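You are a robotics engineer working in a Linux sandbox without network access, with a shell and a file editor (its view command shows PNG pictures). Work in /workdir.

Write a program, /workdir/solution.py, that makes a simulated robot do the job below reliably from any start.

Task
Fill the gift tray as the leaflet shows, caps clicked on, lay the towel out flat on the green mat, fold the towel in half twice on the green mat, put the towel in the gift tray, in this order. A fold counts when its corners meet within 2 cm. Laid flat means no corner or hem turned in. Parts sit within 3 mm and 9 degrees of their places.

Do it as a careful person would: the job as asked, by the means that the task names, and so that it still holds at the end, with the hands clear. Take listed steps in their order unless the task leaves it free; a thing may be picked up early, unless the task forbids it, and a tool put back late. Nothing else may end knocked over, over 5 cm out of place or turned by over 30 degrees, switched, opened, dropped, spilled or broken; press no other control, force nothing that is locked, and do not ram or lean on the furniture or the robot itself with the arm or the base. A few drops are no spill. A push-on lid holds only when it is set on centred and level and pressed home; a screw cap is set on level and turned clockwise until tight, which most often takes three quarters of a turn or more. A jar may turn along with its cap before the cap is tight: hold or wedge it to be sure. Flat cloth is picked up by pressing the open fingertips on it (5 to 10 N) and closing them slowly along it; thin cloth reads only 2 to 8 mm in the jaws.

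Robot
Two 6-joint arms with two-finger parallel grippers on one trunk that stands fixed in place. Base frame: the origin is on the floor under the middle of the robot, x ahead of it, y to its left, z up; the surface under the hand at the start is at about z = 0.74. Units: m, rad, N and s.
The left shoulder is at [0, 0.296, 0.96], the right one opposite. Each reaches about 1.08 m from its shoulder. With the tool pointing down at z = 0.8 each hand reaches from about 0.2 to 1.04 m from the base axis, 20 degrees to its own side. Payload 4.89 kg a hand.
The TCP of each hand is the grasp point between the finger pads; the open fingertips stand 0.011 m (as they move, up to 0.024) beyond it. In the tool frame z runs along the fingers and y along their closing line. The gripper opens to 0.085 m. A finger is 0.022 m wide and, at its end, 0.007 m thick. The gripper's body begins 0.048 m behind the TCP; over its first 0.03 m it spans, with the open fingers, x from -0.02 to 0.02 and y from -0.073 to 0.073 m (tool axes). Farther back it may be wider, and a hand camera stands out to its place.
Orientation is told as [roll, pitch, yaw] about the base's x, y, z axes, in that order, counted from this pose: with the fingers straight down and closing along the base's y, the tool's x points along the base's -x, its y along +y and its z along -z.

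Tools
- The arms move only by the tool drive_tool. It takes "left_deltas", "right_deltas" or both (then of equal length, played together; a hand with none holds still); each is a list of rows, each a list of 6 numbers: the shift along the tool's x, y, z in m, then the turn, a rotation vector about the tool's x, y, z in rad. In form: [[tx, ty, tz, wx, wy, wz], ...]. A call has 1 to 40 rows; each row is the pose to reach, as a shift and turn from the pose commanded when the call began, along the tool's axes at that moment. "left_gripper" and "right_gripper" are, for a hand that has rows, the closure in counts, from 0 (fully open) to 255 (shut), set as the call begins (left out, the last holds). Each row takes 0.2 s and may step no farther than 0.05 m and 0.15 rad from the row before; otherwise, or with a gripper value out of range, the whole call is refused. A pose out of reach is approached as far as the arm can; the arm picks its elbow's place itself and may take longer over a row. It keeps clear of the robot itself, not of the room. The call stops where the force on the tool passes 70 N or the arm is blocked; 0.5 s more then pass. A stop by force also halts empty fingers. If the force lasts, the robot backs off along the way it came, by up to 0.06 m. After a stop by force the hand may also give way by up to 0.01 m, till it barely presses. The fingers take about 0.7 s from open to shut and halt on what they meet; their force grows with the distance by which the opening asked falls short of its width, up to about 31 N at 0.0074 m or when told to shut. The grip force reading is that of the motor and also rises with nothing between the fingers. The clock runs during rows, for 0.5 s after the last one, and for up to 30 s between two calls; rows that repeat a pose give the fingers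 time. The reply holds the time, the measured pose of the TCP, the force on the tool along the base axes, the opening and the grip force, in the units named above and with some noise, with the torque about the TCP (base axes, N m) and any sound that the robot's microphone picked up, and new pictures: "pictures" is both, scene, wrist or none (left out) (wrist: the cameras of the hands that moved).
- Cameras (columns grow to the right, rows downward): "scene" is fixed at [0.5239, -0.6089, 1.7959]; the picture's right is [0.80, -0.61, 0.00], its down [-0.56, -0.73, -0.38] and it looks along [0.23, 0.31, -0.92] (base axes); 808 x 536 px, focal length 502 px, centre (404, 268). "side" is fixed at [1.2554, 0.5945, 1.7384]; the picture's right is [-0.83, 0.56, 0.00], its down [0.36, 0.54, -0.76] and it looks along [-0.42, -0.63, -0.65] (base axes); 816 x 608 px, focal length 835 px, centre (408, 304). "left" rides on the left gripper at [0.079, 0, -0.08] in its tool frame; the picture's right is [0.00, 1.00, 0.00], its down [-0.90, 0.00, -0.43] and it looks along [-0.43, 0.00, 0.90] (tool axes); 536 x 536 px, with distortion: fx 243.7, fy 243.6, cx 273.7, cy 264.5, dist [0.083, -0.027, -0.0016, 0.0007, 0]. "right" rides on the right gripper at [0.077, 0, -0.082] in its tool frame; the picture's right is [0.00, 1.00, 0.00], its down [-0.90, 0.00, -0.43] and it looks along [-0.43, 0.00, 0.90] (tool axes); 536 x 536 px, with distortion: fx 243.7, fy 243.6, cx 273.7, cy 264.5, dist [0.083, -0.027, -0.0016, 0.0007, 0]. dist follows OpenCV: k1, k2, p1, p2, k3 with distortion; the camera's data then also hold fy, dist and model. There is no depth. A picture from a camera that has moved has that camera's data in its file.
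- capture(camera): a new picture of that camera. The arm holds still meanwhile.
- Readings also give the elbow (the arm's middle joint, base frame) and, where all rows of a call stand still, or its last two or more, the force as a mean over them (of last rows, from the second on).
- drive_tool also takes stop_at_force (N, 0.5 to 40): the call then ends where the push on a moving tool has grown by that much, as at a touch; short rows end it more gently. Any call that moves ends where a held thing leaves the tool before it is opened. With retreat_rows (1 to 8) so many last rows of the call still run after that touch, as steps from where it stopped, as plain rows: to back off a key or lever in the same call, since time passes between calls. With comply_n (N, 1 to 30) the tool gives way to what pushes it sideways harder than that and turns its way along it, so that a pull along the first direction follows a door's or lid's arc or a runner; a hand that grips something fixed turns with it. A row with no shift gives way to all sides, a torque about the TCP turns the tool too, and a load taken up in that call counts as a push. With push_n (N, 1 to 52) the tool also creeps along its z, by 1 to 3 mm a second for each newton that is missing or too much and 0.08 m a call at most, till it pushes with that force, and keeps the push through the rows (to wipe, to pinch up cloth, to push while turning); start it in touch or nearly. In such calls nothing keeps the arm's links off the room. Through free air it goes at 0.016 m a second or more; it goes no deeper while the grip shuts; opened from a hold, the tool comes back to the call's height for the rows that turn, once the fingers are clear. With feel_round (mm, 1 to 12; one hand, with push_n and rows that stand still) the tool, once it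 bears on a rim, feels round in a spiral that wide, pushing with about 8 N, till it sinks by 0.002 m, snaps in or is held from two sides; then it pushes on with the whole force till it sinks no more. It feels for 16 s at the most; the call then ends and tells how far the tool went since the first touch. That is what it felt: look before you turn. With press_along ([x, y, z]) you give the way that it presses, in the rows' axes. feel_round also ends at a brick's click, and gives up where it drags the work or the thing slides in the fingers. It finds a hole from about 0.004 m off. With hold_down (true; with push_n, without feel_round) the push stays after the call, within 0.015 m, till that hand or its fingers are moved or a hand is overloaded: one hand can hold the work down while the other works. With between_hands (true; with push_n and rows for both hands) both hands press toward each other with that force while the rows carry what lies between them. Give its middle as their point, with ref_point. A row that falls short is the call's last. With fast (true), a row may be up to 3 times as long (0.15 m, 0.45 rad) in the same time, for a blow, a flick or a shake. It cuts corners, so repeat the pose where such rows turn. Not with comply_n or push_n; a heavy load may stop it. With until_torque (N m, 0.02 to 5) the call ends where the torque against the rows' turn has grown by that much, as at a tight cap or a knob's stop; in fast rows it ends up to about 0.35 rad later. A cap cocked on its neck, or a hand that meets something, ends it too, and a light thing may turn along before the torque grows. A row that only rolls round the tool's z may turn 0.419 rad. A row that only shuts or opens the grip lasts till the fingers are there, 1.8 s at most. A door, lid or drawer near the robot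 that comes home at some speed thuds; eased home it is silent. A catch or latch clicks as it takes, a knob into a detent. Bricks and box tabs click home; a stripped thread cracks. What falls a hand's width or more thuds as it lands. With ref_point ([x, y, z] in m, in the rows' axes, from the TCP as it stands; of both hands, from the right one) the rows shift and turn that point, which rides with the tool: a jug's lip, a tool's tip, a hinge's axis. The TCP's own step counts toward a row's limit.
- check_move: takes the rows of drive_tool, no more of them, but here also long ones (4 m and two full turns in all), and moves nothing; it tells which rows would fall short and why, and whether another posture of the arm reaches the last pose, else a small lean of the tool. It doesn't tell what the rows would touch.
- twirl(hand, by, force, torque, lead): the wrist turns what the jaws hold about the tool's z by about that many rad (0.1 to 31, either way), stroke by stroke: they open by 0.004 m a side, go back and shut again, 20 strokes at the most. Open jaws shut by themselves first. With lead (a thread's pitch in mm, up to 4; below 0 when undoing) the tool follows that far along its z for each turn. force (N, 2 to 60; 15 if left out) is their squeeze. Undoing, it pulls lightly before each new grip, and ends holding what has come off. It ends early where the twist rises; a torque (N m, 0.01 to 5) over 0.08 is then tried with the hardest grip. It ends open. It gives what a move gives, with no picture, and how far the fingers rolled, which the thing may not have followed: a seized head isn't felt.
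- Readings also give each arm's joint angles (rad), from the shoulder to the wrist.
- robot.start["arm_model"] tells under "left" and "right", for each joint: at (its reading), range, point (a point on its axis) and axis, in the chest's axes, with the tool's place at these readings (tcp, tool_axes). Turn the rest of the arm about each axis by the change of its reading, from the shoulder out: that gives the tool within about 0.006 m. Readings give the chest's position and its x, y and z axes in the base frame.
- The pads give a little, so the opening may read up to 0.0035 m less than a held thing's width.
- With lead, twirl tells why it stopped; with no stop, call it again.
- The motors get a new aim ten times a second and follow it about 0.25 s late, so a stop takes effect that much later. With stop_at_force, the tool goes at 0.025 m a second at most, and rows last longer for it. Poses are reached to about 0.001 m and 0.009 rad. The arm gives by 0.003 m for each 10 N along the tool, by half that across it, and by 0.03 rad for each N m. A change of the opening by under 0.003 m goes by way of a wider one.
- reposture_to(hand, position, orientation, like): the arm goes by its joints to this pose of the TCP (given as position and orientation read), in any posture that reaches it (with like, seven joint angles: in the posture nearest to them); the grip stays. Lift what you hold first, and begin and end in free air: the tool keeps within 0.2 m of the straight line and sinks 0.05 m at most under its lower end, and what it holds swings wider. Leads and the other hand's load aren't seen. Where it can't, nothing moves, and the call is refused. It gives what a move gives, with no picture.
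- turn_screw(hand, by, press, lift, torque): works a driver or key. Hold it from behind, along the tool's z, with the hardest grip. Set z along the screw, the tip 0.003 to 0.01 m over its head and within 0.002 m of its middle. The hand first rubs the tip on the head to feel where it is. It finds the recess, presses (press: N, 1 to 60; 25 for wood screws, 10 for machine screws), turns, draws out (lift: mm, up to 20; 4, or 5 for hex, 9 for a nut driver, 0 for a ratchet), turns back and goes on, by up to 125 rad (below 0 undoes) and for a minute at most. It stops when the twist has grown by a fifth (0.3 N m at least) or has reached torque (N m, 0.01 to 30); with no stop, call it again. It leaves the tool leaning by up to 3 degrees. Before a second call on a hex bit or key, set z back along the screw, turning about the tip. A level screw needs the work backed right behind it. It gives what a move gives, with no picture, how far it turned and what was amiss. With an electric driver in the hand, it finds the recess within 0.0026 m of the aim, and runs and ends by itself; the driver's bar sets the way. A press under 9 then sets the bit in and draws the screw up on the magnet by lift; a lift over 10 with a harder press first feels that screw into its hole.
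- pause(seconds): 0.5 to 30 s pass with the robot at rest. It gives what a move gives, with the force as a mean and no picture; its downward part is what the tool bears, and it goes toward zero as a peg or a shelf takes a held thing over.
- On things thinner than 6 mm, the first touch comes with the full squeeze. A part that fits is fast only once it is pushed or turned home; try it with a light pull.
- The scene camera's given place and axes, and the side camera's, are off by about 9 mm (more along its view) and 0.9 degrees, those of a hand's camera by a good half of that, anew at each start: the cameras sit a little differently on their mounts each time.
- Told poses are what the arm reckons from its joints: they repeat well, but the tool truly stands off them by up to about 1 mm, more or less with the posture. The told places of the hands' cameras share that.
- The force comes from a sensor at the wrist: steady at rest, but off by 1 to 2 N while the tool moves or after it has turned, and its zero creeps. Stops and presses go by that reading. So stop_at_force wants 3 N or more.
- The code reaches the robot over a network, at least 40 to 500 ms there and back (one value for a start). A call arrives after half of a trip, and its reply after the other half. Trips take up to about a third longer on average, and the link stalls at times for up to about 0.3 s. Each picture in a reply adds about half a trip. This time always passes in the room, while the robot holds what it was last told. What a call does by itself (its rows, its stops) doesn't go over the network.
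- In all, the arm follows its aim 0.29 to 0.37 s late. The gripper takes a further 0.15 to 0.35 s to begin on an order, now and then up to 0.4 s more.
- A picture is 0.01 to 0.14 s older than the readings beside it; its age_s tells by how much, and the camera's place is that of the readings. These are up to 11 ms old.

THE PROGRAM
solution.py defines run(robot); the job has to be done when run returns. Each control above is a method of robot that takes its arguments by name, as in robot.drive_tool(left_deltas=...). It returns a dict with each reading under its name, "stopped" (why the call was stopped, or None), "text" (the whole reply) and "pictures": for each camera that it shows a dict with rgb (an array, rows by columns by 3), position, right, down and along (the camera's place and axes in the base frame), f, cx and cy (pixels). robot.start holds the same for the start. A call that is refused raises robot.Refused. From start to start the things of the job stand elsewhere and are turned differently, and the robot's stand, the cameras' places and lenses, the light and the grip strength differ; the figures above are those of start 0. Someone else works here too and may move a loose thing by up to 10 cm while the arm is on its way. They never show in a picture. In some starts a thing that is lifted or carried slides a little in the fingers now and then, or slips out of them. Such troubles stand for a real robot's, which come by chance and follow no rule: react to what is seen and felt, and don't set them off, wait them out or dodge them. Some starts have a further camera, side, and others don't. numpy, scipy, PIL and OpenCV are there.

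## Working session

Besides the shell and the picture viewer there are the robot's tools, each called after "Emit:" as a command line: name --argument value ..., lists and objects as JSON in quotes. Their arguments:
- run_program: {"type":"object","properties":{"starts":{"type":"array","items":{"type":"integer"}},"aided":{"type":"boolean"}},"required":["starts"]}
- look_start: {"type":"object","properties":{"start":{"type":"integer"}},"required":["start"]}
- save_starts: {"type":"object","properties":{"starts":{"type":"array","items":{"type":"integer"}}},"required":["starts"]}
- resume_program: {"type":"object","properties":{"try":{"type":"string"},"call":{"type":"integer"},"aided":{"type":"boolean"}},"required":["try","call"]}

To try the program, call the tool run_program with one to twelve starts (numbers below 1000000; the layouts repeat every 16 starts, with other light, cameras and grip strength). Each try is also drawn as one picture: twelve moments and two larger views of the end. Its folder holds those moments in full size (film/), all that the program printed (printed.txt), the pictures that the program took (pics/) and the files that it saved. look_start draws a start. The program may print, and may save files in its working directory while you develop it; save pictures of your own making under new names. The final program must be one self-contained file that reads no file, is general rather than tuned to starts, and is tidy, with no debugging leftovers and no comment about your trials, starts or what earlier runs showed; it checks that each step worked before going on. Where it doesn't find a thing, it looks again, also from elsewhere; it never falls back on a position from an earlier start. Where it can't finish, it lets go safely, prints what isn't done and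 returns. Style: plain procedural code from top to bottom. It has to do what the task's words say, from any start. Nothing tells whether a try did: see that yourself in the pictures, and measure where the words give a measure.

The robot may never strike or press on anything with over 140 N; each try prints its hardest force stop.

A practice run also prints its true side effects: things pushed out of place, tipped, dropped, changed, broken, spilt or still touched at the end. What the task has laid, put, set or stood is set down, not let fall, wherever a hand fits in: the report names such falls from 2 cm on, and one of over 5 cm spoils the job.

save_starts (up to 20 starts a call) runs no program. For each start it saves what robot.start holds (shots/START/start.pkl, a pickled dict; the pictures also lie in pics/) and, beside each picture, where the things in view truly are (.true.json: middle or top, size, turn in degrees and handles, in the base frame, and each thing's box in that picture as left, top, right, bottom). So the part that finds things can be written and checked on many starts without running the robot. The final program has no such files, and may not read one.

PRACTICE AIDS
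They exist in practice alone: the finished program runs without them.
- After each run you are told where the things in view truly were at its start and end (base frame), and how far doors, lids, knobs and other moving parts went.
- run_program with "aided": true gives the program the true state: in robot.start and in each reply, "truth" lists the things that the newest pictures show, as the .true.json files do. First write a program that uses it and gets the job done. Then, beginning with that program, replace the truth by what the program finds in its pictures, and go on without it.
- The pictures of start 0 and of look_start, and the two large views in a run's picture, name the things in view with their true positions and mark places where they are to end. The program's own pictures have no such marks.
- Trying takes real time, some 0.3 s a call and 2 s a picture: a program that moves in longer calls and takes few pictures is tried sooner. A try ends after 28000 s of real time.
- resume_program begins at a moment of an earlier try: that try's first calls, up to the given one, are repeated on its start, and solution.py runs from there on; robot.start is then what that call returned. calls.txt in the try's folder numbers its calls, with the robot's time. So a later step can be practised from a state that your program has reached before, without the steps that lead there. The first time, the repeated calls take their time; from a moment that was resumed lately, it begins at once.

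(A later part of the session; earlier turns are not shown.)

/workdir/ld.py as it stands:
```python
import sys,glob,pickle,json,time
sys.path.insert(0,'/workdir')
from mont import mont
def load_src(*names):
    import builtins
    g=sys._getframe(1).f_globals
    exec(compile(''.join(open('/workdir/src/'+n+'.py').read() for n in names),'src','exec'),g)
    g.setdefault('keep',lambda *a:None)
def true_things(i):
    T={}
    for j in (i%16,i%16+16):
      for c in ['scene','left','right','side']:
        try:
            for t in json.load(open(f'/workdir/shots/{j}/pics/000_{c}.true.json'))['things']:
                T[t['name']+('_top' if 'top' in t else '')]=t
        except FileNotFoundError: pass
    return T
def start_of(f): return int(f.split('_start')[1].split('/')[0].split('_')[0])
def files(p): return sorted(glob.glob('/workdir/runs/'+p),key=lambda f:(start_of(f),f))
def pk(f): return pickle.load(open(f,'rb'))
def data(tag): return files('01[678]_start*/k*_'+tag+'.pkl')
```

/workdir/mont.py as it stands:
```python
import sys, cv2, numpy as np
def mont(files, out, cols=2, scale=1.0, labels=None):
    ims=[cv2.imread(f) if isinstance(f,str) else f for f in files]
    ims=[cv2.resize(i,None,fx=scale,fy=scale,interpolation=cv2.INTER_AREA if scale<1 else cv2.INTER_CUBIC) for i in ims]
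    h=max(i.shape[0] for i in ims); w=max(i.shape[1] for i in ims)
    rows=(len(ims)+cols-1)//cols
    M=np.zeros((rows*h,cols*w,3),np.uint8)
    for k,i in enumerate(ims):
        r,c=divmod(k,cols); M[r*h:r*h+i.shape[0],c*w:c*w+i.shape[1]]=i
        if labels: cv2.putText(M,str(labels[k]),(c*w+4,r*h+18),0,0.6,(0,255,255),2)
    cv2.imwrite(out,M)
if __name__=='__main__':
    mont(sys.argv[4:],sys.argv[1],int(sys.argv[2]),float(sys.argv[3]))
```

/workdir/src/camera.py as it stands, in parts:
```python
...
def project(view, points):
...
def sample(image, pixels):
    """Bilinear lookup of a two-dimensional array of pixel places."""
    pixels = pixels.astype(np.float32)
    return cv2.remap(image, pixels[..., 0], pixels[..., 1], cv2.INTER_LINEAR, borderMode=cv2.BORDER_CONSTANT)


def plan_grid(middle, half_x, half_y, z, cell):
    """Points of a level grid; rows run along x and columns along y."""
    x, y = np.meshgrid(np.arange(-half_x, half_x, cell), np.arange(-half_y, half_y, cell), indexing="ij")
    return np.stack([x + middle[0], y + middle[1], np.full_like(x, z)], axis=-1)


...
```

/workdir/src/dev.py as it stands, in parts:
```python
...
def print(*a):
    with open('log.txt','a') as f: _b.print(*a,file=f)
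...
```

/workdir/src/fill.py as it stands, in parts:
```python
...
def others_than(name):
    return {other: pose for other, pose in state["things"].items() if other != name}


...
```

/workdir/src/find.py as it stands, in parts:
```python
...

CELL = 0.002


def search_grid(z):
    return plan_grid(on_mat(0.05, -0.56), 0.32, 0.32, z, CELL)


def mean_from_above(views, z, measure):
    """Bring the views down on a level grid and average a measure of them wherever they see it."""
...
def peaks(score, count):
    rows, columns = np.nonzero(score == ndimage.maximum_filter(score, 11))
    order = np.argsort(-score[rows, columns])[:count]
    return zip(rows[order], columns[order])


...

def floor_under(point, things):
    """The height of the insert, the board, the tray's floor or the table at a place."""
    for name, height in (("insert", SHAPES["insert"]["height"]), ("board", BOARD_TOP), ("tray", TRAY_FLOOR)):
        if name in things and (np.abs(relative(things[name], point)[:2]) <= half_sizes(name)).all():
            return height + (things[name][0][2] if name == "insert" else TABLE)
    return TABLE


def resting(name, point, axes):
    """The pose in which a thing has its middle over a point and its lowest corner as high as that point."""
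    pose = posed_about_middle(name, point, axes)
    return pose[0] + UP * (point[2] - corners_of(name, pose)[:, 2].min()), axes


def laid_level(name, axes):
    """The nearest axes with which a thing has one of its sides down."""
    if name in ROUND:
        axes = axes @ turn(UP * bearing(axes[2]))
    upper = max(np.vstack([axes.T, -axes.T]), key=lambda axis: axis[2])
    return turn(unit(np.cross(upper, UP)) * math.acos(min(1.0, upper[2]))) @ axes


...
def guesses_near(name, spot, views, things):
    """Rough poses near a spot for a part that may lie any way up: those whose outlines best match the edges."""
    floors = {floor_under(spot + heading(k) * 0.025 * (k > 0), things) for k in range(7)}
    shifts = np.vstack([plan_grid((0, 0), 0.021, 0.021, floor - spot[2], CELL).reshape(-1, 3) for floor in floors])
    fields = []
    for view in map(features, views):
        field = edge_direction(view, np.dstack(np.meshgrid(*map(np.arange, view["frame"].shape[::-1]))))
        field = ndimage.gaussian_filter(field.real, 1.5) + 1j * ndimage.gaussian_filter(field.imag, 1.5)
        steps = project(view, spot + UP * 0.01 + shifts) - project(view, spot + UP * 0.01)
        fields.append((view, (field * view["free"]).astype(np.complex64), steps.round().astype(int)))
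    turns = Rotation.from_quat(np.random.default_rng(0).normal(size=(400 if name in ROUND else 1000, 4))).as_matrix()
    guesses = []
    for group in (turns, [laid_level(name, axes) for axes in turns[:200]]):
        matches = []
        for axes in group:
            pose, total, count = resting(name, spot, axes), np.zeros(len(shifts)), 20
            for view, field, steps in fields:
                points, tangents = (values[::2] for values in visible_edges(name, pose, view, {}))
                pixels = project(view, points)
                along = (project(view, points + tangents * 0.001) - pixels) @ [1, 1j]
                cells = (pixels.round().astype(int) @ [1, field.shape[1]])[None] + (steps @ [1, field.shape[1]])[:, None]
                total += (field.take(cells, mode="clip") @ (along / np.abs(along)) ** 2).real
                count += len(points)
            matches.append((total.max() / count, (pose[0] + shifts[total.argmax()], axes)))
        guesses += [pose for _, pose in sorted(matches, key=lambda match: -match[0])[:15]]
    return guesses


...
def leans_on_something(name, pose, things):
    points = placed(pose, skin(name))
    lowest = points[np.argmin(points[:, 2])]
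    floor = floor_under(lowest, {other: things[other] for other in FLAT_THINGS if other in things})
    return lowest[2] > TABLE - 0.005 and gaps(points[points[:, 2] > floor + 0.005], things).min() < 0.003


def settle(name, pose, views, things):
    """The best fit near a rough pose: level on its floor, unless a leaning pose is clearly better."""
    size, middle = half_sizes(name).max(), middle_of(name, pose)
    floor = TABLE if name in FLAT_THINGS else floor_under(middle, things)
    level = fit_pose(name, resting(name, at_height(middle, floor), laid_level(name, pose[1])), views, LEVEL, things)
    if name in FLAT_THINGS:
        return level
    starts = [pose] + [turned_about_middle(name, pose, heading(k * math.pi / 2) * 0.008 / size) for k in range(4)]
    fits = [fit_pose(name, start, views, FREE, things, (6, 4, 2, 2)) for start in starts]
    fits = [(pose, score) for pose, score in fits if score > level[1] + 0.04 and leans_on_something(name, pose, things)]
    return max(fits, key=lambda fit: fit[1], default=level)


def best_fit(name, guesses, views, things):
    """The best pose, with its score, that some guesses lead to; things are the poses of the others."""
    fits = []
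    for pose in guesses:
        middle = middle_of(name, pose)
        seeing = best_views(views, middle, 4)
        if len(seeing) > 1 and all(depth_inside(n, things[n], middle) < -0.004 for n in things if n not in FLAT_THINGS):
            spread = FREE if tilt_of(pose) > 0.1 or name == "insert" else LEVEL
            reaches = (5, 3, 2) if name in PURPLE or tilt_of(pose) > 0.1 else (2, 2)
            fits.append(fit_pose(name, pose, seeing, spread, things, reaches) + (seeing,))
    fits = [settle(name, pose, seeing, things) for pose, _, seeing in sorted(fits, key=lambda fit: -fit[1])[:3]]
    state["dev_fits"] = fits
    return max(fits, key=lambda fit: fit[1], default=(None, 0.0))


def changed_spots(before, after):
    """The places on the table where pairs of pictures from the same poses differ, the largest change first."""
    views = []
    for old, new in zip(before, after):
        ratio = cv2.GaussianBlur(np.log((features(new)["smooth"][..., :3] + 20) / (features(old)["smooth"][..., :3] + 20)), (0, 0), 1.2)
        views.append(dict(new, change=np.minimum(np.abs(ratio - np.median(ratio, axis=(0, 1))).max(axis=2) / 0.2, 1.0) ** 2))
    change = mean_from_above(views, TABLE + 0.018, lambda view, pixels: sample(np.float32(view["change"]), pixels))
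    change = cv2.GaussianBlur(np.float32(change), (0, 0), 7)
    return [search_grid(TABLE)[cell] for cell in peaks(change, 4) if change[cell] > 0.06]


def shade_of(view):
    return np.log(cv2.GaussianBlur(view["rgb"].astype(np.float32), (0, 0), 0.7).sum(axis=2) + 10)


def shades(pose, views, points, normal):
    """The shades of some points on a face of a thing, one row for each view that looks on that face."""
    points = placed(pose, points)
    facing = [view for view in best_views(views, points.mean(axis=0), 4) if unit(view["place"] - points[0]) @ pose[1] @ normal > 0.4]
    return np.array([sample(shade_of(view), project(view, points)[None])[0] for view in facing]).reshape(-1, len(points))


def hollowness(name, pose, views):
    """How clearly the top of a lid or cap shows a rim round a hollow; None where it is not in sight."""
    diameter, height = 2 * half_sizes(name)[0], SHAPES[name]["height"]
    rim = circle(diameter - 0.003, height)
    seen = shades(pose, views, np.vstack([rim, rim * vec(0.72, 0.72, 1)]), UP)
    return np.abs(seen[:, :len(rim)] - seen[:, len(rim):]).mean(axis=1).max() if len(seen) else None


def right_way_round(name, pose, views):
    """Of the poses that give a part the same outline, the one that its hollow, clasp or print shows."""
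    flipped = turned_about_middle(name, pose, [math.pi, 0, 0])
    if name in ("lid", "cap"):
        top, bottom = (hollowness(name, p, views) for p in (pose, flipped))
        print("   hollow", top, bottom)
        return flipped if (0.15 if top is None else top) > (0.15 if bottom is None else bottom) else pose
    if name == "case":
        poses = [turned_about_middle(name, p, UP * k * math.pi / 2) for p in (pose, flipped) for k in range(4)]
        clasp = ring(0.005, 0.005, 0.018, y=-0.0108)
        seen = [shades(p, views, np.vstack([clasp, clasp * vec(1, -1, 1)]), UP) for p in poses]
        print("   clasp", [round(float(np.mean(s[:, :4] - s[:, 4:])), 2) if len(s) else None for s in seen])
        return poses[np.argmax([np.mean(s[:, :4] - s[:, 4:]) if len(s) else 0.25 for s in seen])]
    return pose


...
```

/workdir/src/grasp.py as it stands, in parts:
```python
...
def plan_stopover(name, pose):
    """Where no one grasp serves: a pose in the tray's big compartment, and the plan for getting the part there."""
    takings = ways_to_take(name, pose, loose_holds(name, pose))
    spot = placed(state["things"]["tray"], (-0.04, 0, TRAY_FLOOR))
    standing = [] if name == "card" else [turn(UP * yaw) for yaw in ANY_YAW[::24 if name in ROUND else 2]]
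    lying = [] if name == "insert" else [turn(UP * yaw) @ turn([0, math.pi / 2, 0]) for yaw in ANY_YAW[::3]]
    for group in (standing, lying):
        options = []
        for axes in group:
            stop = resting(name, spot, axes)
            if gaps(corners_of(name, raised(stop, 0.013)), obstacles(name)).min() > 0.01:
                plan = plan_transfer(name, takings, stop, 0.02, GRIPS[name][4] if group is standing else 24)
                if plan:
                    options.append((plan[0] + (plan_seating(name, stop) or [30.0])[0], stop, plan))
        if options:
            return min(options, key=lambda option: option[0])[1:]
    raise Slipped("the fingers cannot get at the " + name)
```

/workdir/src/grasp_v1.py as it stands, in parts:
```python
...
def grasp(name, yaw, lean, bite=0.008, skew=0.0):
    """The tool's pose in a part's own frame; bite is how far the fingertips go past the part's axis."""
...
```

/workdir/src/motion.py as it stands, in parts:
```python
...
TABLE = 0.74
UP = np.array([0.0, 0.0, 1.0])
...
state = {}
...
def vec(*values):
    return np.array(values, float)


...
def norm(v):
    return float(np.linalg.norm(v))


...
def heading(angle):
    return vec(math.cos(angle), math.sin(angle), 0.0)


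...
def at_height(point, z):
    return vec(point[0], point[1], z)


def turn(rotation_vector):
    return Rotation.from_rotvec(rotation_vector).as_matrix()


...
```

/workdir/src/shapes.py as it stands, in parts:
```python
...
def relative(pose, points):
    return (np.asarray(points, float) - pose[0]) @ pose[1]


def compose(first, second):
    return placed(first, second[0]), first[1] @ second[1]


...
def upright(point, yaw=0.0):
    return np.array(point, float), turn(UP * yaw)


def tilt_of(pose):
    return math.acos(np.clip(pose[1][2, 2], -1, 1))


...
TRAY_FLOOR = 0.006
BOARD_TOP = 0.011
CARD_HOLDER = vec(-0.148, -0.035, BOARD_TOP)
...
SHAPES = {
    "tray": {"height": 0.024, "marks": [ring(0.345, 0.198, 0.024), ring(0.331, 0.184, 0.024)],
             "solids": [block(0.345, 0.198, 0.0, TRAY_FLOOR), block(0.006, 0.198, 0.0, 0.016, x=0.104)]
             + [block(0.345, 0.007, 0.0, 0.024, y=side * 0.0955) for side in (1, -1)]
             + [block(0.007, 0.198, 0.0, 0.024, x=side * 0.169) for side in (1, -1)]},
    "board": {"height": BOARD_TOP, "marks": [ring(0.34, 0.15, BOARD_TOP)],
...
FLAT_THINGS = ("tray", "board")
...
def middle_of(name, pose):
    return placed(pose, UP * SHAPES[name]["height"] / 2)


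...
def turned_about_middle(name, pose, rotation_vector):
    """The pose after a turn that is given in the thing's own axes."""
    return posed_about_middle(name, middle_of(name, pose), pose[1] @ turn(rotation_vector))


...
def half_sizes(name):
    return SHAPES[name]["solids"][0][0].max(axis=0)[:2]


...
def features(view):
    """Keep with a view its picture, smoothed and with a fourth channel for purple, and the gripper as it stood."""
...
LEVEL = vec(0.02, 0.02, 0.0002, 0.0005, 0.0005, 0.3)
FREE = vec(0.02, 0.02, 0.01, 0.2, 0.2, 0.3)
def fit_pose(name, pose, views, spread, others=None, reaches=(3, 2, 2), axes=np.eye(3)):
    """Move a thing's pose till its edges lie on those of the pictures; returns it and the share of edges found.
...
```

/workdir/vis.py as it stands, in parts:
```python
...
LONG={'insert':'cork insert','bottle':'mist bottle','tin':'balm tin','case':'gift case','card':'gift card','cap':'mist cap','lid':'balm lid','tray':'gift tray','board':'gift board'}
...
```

```bash
cd /workdir; python - <<'E'
p='src/find.py'; s=open(p).read()
a=s.index("        ratio = cv2.GaussianBlur(np.log((features(new)"); b=s.index("def shade_of")
s=s[:a]+'''        first, second = (cv2.GaussianBlur(np.log(features(view)["smooth"][..., :3] + 20), (0, 0), 1.0) for view in (old, new))
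        second -= np.median(second - first, axis=(0, 1))
        beyond = np.maximum(second - cv2.dilate(first, np.ones((5, 5))), cv2.erode(first, np.ones((5, 5))) - second).max(axis=2)
        views.append(dict(new, change=np.clip(beyond / 0.2, 0, 1)))
    change = mean_from_above(views, TABLE + 0.018, lambda view, pixels: sample(np.float32(view["change"]), pixels))
    change = cv2.GaussianBlur(np.float32(change), (0, 0), 6)
    return [search_grid(TABLE)[cell] for cell in peaks(change, 4) if change[cell] > 0.2]


'''+s[b:]
s=s.replace('''    shifts = np.vstack([plan_grid((0, 0), 0.021, 0.021, floor - spot[2], CELL).reshape(-1, 3) for floor in floors])
''','''    reach = 0.033 if name == "bottle" else 0.021
    shifts = np.vstack([plan_grid((0, 0), reach, reach, floor - spot[2], CELL).reshape(-1, 3) for floor in floors])
''')
a=s.index("def settle("); b=s.index("def best_fit")
s=s[:a]+'''def card_in_holder(views, things):
    """The fit of the card as it stands in its holder on the board, where it may lean a little."""
    holder = compose(things["board"], upright(CARD_HOLDER))
    fits = [fit_pose("card", compose(holder, (np.zeros(3), turn([0, lean, 0]))), views, IN_HOLDER, things, (4, 3, 2), holder[1])
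            for lean in (-0.12, 0.0, 0.12)]
    return max(fits, key=lambda fit: fit[1])


def settle(name, pose, views, things):
    """The best fit near a rough pose: level on its floor, unless a leaning pose is clearly better."""
    size, middle = half_sizes(name).max(), middle_of(name, pose)
    if name == "card" and "board" in things and norm(relative(things["board"], pose[0]) - CARD_HOLDER) < 0.008:
        return card_in_holder(views, things)
    floor = TABLE if name in FLAT_THINGS else floor_under(middle, things)
    levels = [resting(name, at_height(middle, floor), laid_level(name, pose[1]))]
    if name == "bottle" and tilt_of(levels[0]) > 1.0:
        ways = [levels[0], turned_about_middle(name, levels[0], [0, math.pi, 0])]
        levels = [(point + axes[:, 2] * step, axes) for point, axes in ways for step in np.arange(-0.024, 0.025, 0.004)]
    level = max((fit_pose(name, start, views, LEVEL, things) for start in levels), key=lambda fit: fit[1])
    if name in FLAT_THINGS:
        return level
    starts = [pose] + [turned_about_middle(name, pose, heading(k * math.pi / 2) * 0.008 / size) for k in range(4)]
    fits = [fit_pose(name, start, views, FREE, things, (6, 4, 2, 2)) for start in starts]
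    fits = [(pose, score) for pose, score in fits if score > level[1] + 0.04 and leans_on_something(name, pose, things)]
    pose, score = max(fits, key=lambda fit: fit[1], default=level)
    return pose, score * (name != "card" or print_contrast(right_way_round(name, pose, views), views) > 0.05)


'''+s[b:]
s=s.replace('''    upper = max(np.vstack([axes.T, -axes.T]), key=lambda axis: axis[2])
''','''    sides = axes.T[:1 if name == "card" else 3]
    upper = max(np.vstack([sides, -sides]), key=lambda axis: axis[2])
''')
s=s.replace('''def right_way_round(''','''def print_contrast(pose, views):
    """How much more pattern the card shows on its upper half, where its print is, than on the lower."""
    y, z = (values.ravel() for values in np.meshgrid(np.linspace(-0.015, 0.015, 16), np.linspace(0.006, 0.02, 8)))
    lower = np.column_stack([np.zeros(len(y)), y, z])
    seen = np.vstack([shades(pose, views, np.vstack([lower + UP * 0.026, lower]), vec(side, 0, 0)) for side in (1, -1)])
    return np.median(seen[:, :len(y)].std(axis=1) - 2 * seen[:, len(y):].std(axis=1)) if len(seen) else 0.0


def right_way_round(''')
s=s.replace('''    if name == "case":
        poses =''','''    if name == "card" and tilt_of(pose) > 0.3:
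        return max((pose, flipped), key=lambda p: print_contrast(p, views))
    if name == "case":
        poses =''')
s=s.replace('''CELL = 0.002
''','''CELL = 0.002
IN_HOLDER = vec(0.003, 0.003, 0.0007, 0.01, 0.1, 0.03)
''',1)
s=s.replace('''            spread = FREE if tilt_of(pose) > 0.1 or name == "insert" else LEVEL
''','''            spread = FREE if tilt_of(pose) > 0.1 or name == "insert" else LEVEL
''')
open(p,'w').write(s)
E
cat > t34.py <<'E'
import os; os.environ['OMP_NUM_THREADS']='1'; os.environ['OPENBLAS_NUM_THREADS']='1'
from ld import *
load_src('motion','camera','shapes','find','grasp','fill')
from vis import LONG
import builtins
cv2.setNumThreads(1)
k=int(sys.argv[1]); print=lambda *a:None
todo=[]
for f in files('050_start*/k*_fallen_*.pkl'):
    name=f.split('_')[-1][:-4]
    if name=='insert' or name not in sys.argv[2:]: continue
    vs,T,things,spot=pk(f); t=T[LONG[name]]
    if norm((spot-t['centre'])[:2])<0.03: todo.append((f,name,vs,t,things,spot))
for f,name,vs,t,things,spot in todo[k::2]:
    state['things']=things; others=others_than(name); t0=time.time()
    g=guesses_near(name,spot,vs,others); t1=time.time()
    p,s=best_fit(name,g,vs,others); p=right_way_round(name,p,vs) if p else p
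    builtins.print(name,start_of(f),f.split('/')[-1][:4],'%.0f+%.0fs'%(t1-t0,time.time()-t1),'z',t['centre'][2],'tilt',t['tilt'],p and ('fit %.0f'%math.degrees(tilt_of(p)),'e %.0f'%(1000*norm(middle_of(name,p)-t['centre']))),[round(x[1],2) for x in state['dev_fits']],'%.2f'%print_contrast(p,vs) if name=='card' and p else '')
E
A="bottle card tin lid cap case"; (timeout 550 python t34.py 0 $A > o0.txt 2>&1 & timeout 550 python t34.py 1 $A > o1.txt 2>&1; wait); sort o0.txt o1.txt | tr -d "'()"
```

```text
bottle 1 k027 6+3s z 0.786 tilt 0 fit 0, e 1 [0.59, 0.59, 0.59] 
bottle 12 k013 7+7s z 0.804 tilt 0 fit 0, e 2 [0.48, 0.47, 0.47] 
bottle 12 k025 6+7s z 0.759 tilt 90 fit 90, e 1 [0.54, 0.53, 0.53] 
bottle 6 k024 5+6s z 0.759 tilt 90 fit 90, e 1 [0.51, 0.51, 0.51] 
bottle 6 k034 6+8s z 0.759 tilt 90 fit 90, e 1 [0.49, 0.49, 0.49] 
bottle 8 k028 6+7s z 0.759 tilt 90 fit 90, e 48 [0.43, 0.43, 0.43] 
bottle 8 k039 7+6s z 0.759 tilt 90 fit 90, e 1 [0.52, 0.52, 0.52] 
cap 10 k075 3+2s z 0.753 tilt 90 fit 90, e 1 [0.53, 0.52, 0.52] 
cap 4 k046 3+2s z 0.759 tilt 90 fit 90, e 1 [0.49, 0.5, 0.5] 
cap 6 k052 3+2s z 0.759 tilt 90 fit 90, e 1 [0.68, 0.68, 0.68] 
cap 8 k107 2+2s z 0.757 tilt 180 fit 180, e 1 [0.66, 0.66, 0.66] 
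card 0 k044 5+2s z 0.759 tilt 66 fit 64, e 1 [np.float640.72, np.float640.51, np.float640.43] 0.15
card 10 k092 5+2s z 0.768 tilt 74 fit 19, e 5 [np.float640.0, np.float640.3, np.float640.25] 0.98
card 10 k100 5+2s z 0.76 tilt 90 fit 90, e 2 [np.float640.65, np.float640.0, np.float640.0] 0.21
card 13 k063 4+2s z 0.768 tilt 90 fit 90, e 26 [np.float640.0, np.float640.07, np.float640.0] 0.15
card 4 k057 5+2s z 0.752 tilt 90 fit 90, e 1 [np.float640.61, np.float640.61, np.float640.61] 0.13
card 6 k061 4+2s z 0.768 tilt 90 fit 90, e 22 [np.float640.0, np.float640.0, np.float640.0] -0.24
case 0 k087 6+1s z 0.763 tilt 90 fit 90, e 0 [0.43, 0.44, 0.44] 
case 0 k099 6+2s z 0.763 tilt 90 fit 90, e 1 [0.43, 0.43, 0.43] 
case 1 k062 5+2s z 0.763 tilt 90 fit 90, e 0 [0.5, 0.48, 0.47] 
case 10 k114 5+2s z 0.755 tilt 0 fit 0, e 2 [0.6, 0.6, 0.6] 
case 4 k090 5+2s z 0.755 tilt 180 fit 180, e 1 [0.55, 0.55, 0.55] 
case 6 k074 5+2s z 0.755 tilt 0 fit 0, e 1 [0.69, 0.69, 0.69] 
lid 1 k036 3+2s z 0.752 tilt 0 fit 0, e 2 [0.77, 0.77, 0.77] 
lid 10 k045 3+2s z 0.753 tilt 23 fit 158, e 2 [0.56, 0.56, 0.57] 
lid 10 k054 3+2s z 0.764 tilt 93 fit 90, e 1 [0.46, 0.46, 0.47] 
lid 10 k063 3+1s z 0.795 tilt 44 fit 136, e 1 [0.6, 0.6, 0.4] 
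lid 13 k038 3+2s z 0.752 tilt 180 fit 180, e 1 [0.68, 0.68, 0.68] 
lid 4 k034 3+2s z 0.77 tilt 0 fit 142, e 11 [0.19, 0.19, 0.21] 
lid 6 k043 3+2s z 0.752 tilt 0 fit 0, e 2 [0.78, 0.78, 0.77] 
lid 8 k060 3+2s z 0.752 tilt 180 fit 180, e 1 [0.75, 0.75, 0.75] 
tin 0 k021 5+2s z 0.788 tilt 36 fit 122, e 14 [0.26, 0.21, 0.22] 
tin 1 k018 5+2s z 0.762 tilt 0 fit 0, e 1 [0.66, 0.66, 0.66] 
tin 10 k028 5+2s z 0.765 tilt 114 fit 117, e 2 [0.47, 0.46, 0.46] 
tin 13 k018 5+3s z 0.767 tilt 0 fit 0, e 1 [0.44, 0.39, 0.26] 
tin 4 k017 5+3s z 0.762 tilt 180 fit 180, e 1 [0.32, 0.32, 0.32] 
tin 8 k018 4+3s z 0.767 tilt 0 fit 0, e 1 [0.6, 0.6, 0.6] 
```

```bash
cd /workdir; cat > t35.py <<'E'
from vis import *
ims=[]
for q in sys.argv[1:]:
    s,k=q.split(':'); f=files(f'{s[:3]}_start{s[4:]}/k{k}_*.pkl')[0]; name=f.split('_')[-1][:-4]
    vs,T=pk(f)[:2]; t=T[LONG[name]]; print(f[-35:],t['centre'],t['tilt'],t['yaw'])
    for v in (vs*2)[:4]:
        c=project(v,np.array(t['centre'])).round().astype(int); im=np.pad(v['rgb'],((180,180),(180,180),(0,0)))[c[1]+120:c[1]+240,c[0]+120:c[0]+240]
        ims.append(cv2.resize(im[...,::-1],(150,150),interpolation=cv2.INTER_CUBIC))
while len(ims)%8: ims.append(ims[0]*0)
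cv2.imwrite('v/crop.png',np.vstack([np.hstack(ims[i:i+8]) for i in range(0,len(ims),8)]))
E
python t35.py 050_13:063 050_6:061 050_10:092 050_4:034 050_10:045 050_10:063 050_13:038 050_1:036 050_0:021 050_4:017
```

```text
ns/050_start13/k063_fallen_card.pkl [0.795, -0.429, 0.768] 90 -108.0
uns/050_start6/k061_fallen_card.pkl [0.834, -0.374, 0.768] 90 -92.0
ns/050_start10/k092_fallen_card.pkl [0.765, -0.511, 0.768] 74 -144.0
runs/050_start4/k034_fallen_lid.pkl [0.859, -0.49, 0.77] 0 128.0
uns/050_start10/k045_fallen_lid.pkl [0.793, -0.515, 0.753] 23 -104.0
uns/050_start10/k063_fallen_lid.pkl [0.983, -0.415, 0.795] 44 147.0
uns/050_start13/k038_fallen_lid.pkl [0.795, -0.49, 0.752] 180 107.0
runs/050_start1/k036_fallen_lid.pkl [0.835, -0.468, 0.752] 0 -159.0
runs/050_start0/k021_fallen_tin.pkl [0.922, -0.404, 0.788] 36 108.0
runs/050_start4/k017_fallen_tin.pkl [0.882, -0.41, 0.762] 180 47.0
```

View /workdir/v/crop.png

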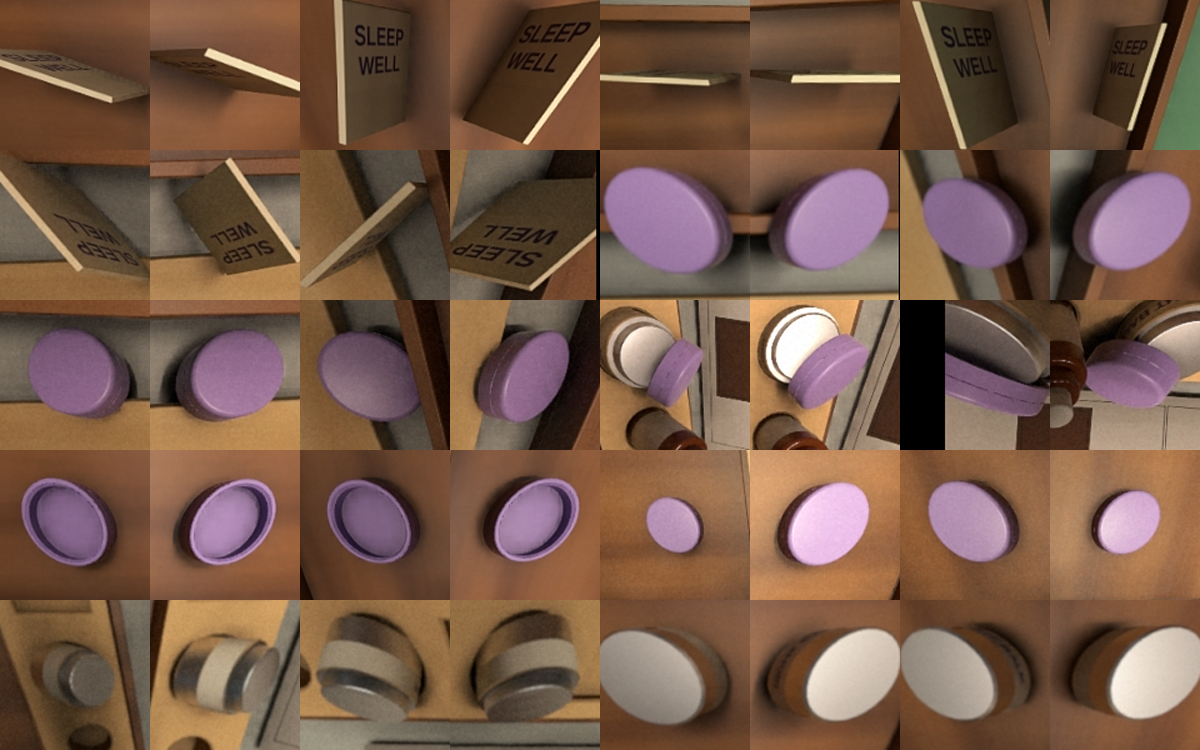

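```bash
cd /workdir; python - <<'E'
p='src/find.py'; s=open(p).read()
s=s.replace('''    sides = axes.T[:1 if name == "card" else 3]
    upper = max(np.vstack([sides, -sides]), key=lambda axis: axis[2])
''','''    upper = max(np.vstack([axes.T, -axes.T]), key=lambda axis: axis[2])
''')
s=s.replace("np.arange(-0.024, 0.025, 0.004)]","np.arange(-0.048, 0.049, 0.006)]")
a=s.index("def floor_under"); b=s.index("def resting")
s=s[:a]+'''def floor_under(point, things):
    """The height of the insert, the board, the tray's floor or rim, or the table at a place."""
    for name, height in (("insert", SHAPES["insert"]["height"]), ("board", BOARD_TOP), ("tray", TRAY_FLOOR)):
        margin = (half_sizes(name) - np.abs(relative(things[name], point)[:2])).min() if name in things else -1.0
        if margin >= 0:
            height = SHAPES["tray"]["height"] if name == "tray" and margin < 0.007 else height
            return height + (things[name][0][2] if name == "insert" else TABLE)
    return TABLE


'''+s[b:]
s=s.replace('''{floor_under(spot + heading(k) * 0.025 * (k > 0), things) for k in range(7)}''','''{floor_under(point, things) for point in plan_grid(spot, 0.02, 0.02, TABLE, 0.005).reshape(-1, 3)}''')
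s=s.replace('''    return np.abs(seen[:, :len(rim)] - seen[:, len(rim):]).mean(axis=1).max() if len(seen) else None''','''    state.setdefault("dev_h", []).append(np.abs(seen[:, :len(rim)] - seen[:, len(rim):]).mean(axis=1).round(2).tolist())
    return np.abs(seen[:, :len(rim)] - seen[:, len(rim):]).mean(axis=1).max() if len(seen) else None''')
s=s.replace('''    if name == "card" and tilt_of(pose) > 0.3:
        return max(''','''    if name == "card" and tilt_of(pose) > 0.3:
        return max(''')
s=s.replace('''return pose, score * (name != "card" or print_contrast(right_way_round(name, pose, views), views) > 0.05)''','''unprinted = name == "card" and print_contrast(right_way_round(name, pose, views), views) < 0.04
    return pose, 0.0 if unprinted else score''')
open(p,'w').write(s)
p='src/grasp.py'; s=open(p).read()
s=s.replace('''standing = [] if name == "card" else [turn(UP * yaw)''','''standing = [turn(UP * yaw)''')
open(p,'w').write(s)
s=open('t34.py').read()
s=s.replace("if name=='card' and p else '')","if name=='card' and p else state.pop('dev_h',''))").replace("[round(x[1],2) for","[round(float(x[1]),2) for")
open('t34.py','w').write(s)
E
A="card lid cap"; (timeout 550 python t34.py 0 $A > o0.txt 2>&1 & timeout 550 python t34.py 1 $A > o1.txt 2>&1; wait); sort o0.txt o1.txt | tr -d "'()" | sed -E 's/(\.[0-9]{2})[0-9]+/\1/g'
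```

```text
cap 10 k075 2+1s z 0.75 tilt 90 fit 90, e 1 [0.53, 0.52, 0.52] [[0.94], [0.07]]
cap 4 k046 2+1s z 0.75 tilt 90 fit 90, e 1 [0.49, 0.5, 0.5] [[0.17], [0.82]]
cap 6 k052 2+1s z 0.75 tilt 90 fit 90, e 1 [0.68, 0.68, 0.68] [[0.15], [0.72]]
cap 8 k107 2+2s z 0.75 tilt 180 fit 180, e 1 [0.66, 0.66, 0.66] [[], [0.81, 0.93, 1.34, 1.24]]
card 0 k044 4+1s z 0.75 tilt 66 fit 64, e 1 [0.72, 0.51, 0.43] 0.15
card 10 k092 4+2s z 0.76 tilt 74 fit 19, e 5 [0.0, 0.3, 0.25] 0.98
card 10 k100 4+2s z 0.76 tilt 90 fit 90, e 2 [0.65, 0.0, 0.0] 0.21
card 13 k063 4+1s z 0.76 tilt 90 fit 90, e 1 [0.53, 0.52, 0.52] 0.14
card 4 k057 4+2s z 0.75 tilt 90 fit 90, e 1 [0.61, 0.61, 0.61] 0.13
card 6 k061 4+2s z 0.76 tilt 90 fit 90, e 1 [0.0, 0.0, 0.0] 0.02
lid 1 k036 2+2s z 0.75 tilt 0 fit 0, e 2 [0.77, 0.77, 0.77] [[0.03, 0.03, 0.07, 0.05], []]
lid 10 k045 3+2s z 0.75 tilt 23 fit 158, e 2 [0.56, 0.56, 0.57] [[0.07, 0.10, 0.10, 0.18], []]
lid 10 k054 2+2s z 0.76 tilt 93 fit 90, e 1 [0.46, 0.46, 0.47] [[0.38], [0.40]]
lid 10 k063 3+1s z 0.79 tilt 44 fit 136, e 1 [0.6, 0.6, 0.31] [[], [0.20]]
lid 13 k038 2+2s z 0.75 tilt 180 fit 180, e 1 [0.68, 0.68, 0.68] [[], [0.25, 0.25, 0.33, 0.44]]
lid 4 k034 3+2s z 0.77 tilt 0 fit 0, e 1 [0.69, 0.69, 0.69] [[], [0.02, 0.03, 0.05, 0.03]]
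lid 6 k043 2+2s z 0.75 tilt 0 fit 0, e 2 [0.78, 0.78, 0.77] [[], [0.03, 0.03, 0.02, 0.07]]
lid 8 k060 2+2s z 0.75 tilt 180 fit 180, e 1 [0.75, 0.75, 0.75] [[], [0.34, 0.28, 0.34, 0.14]]
```

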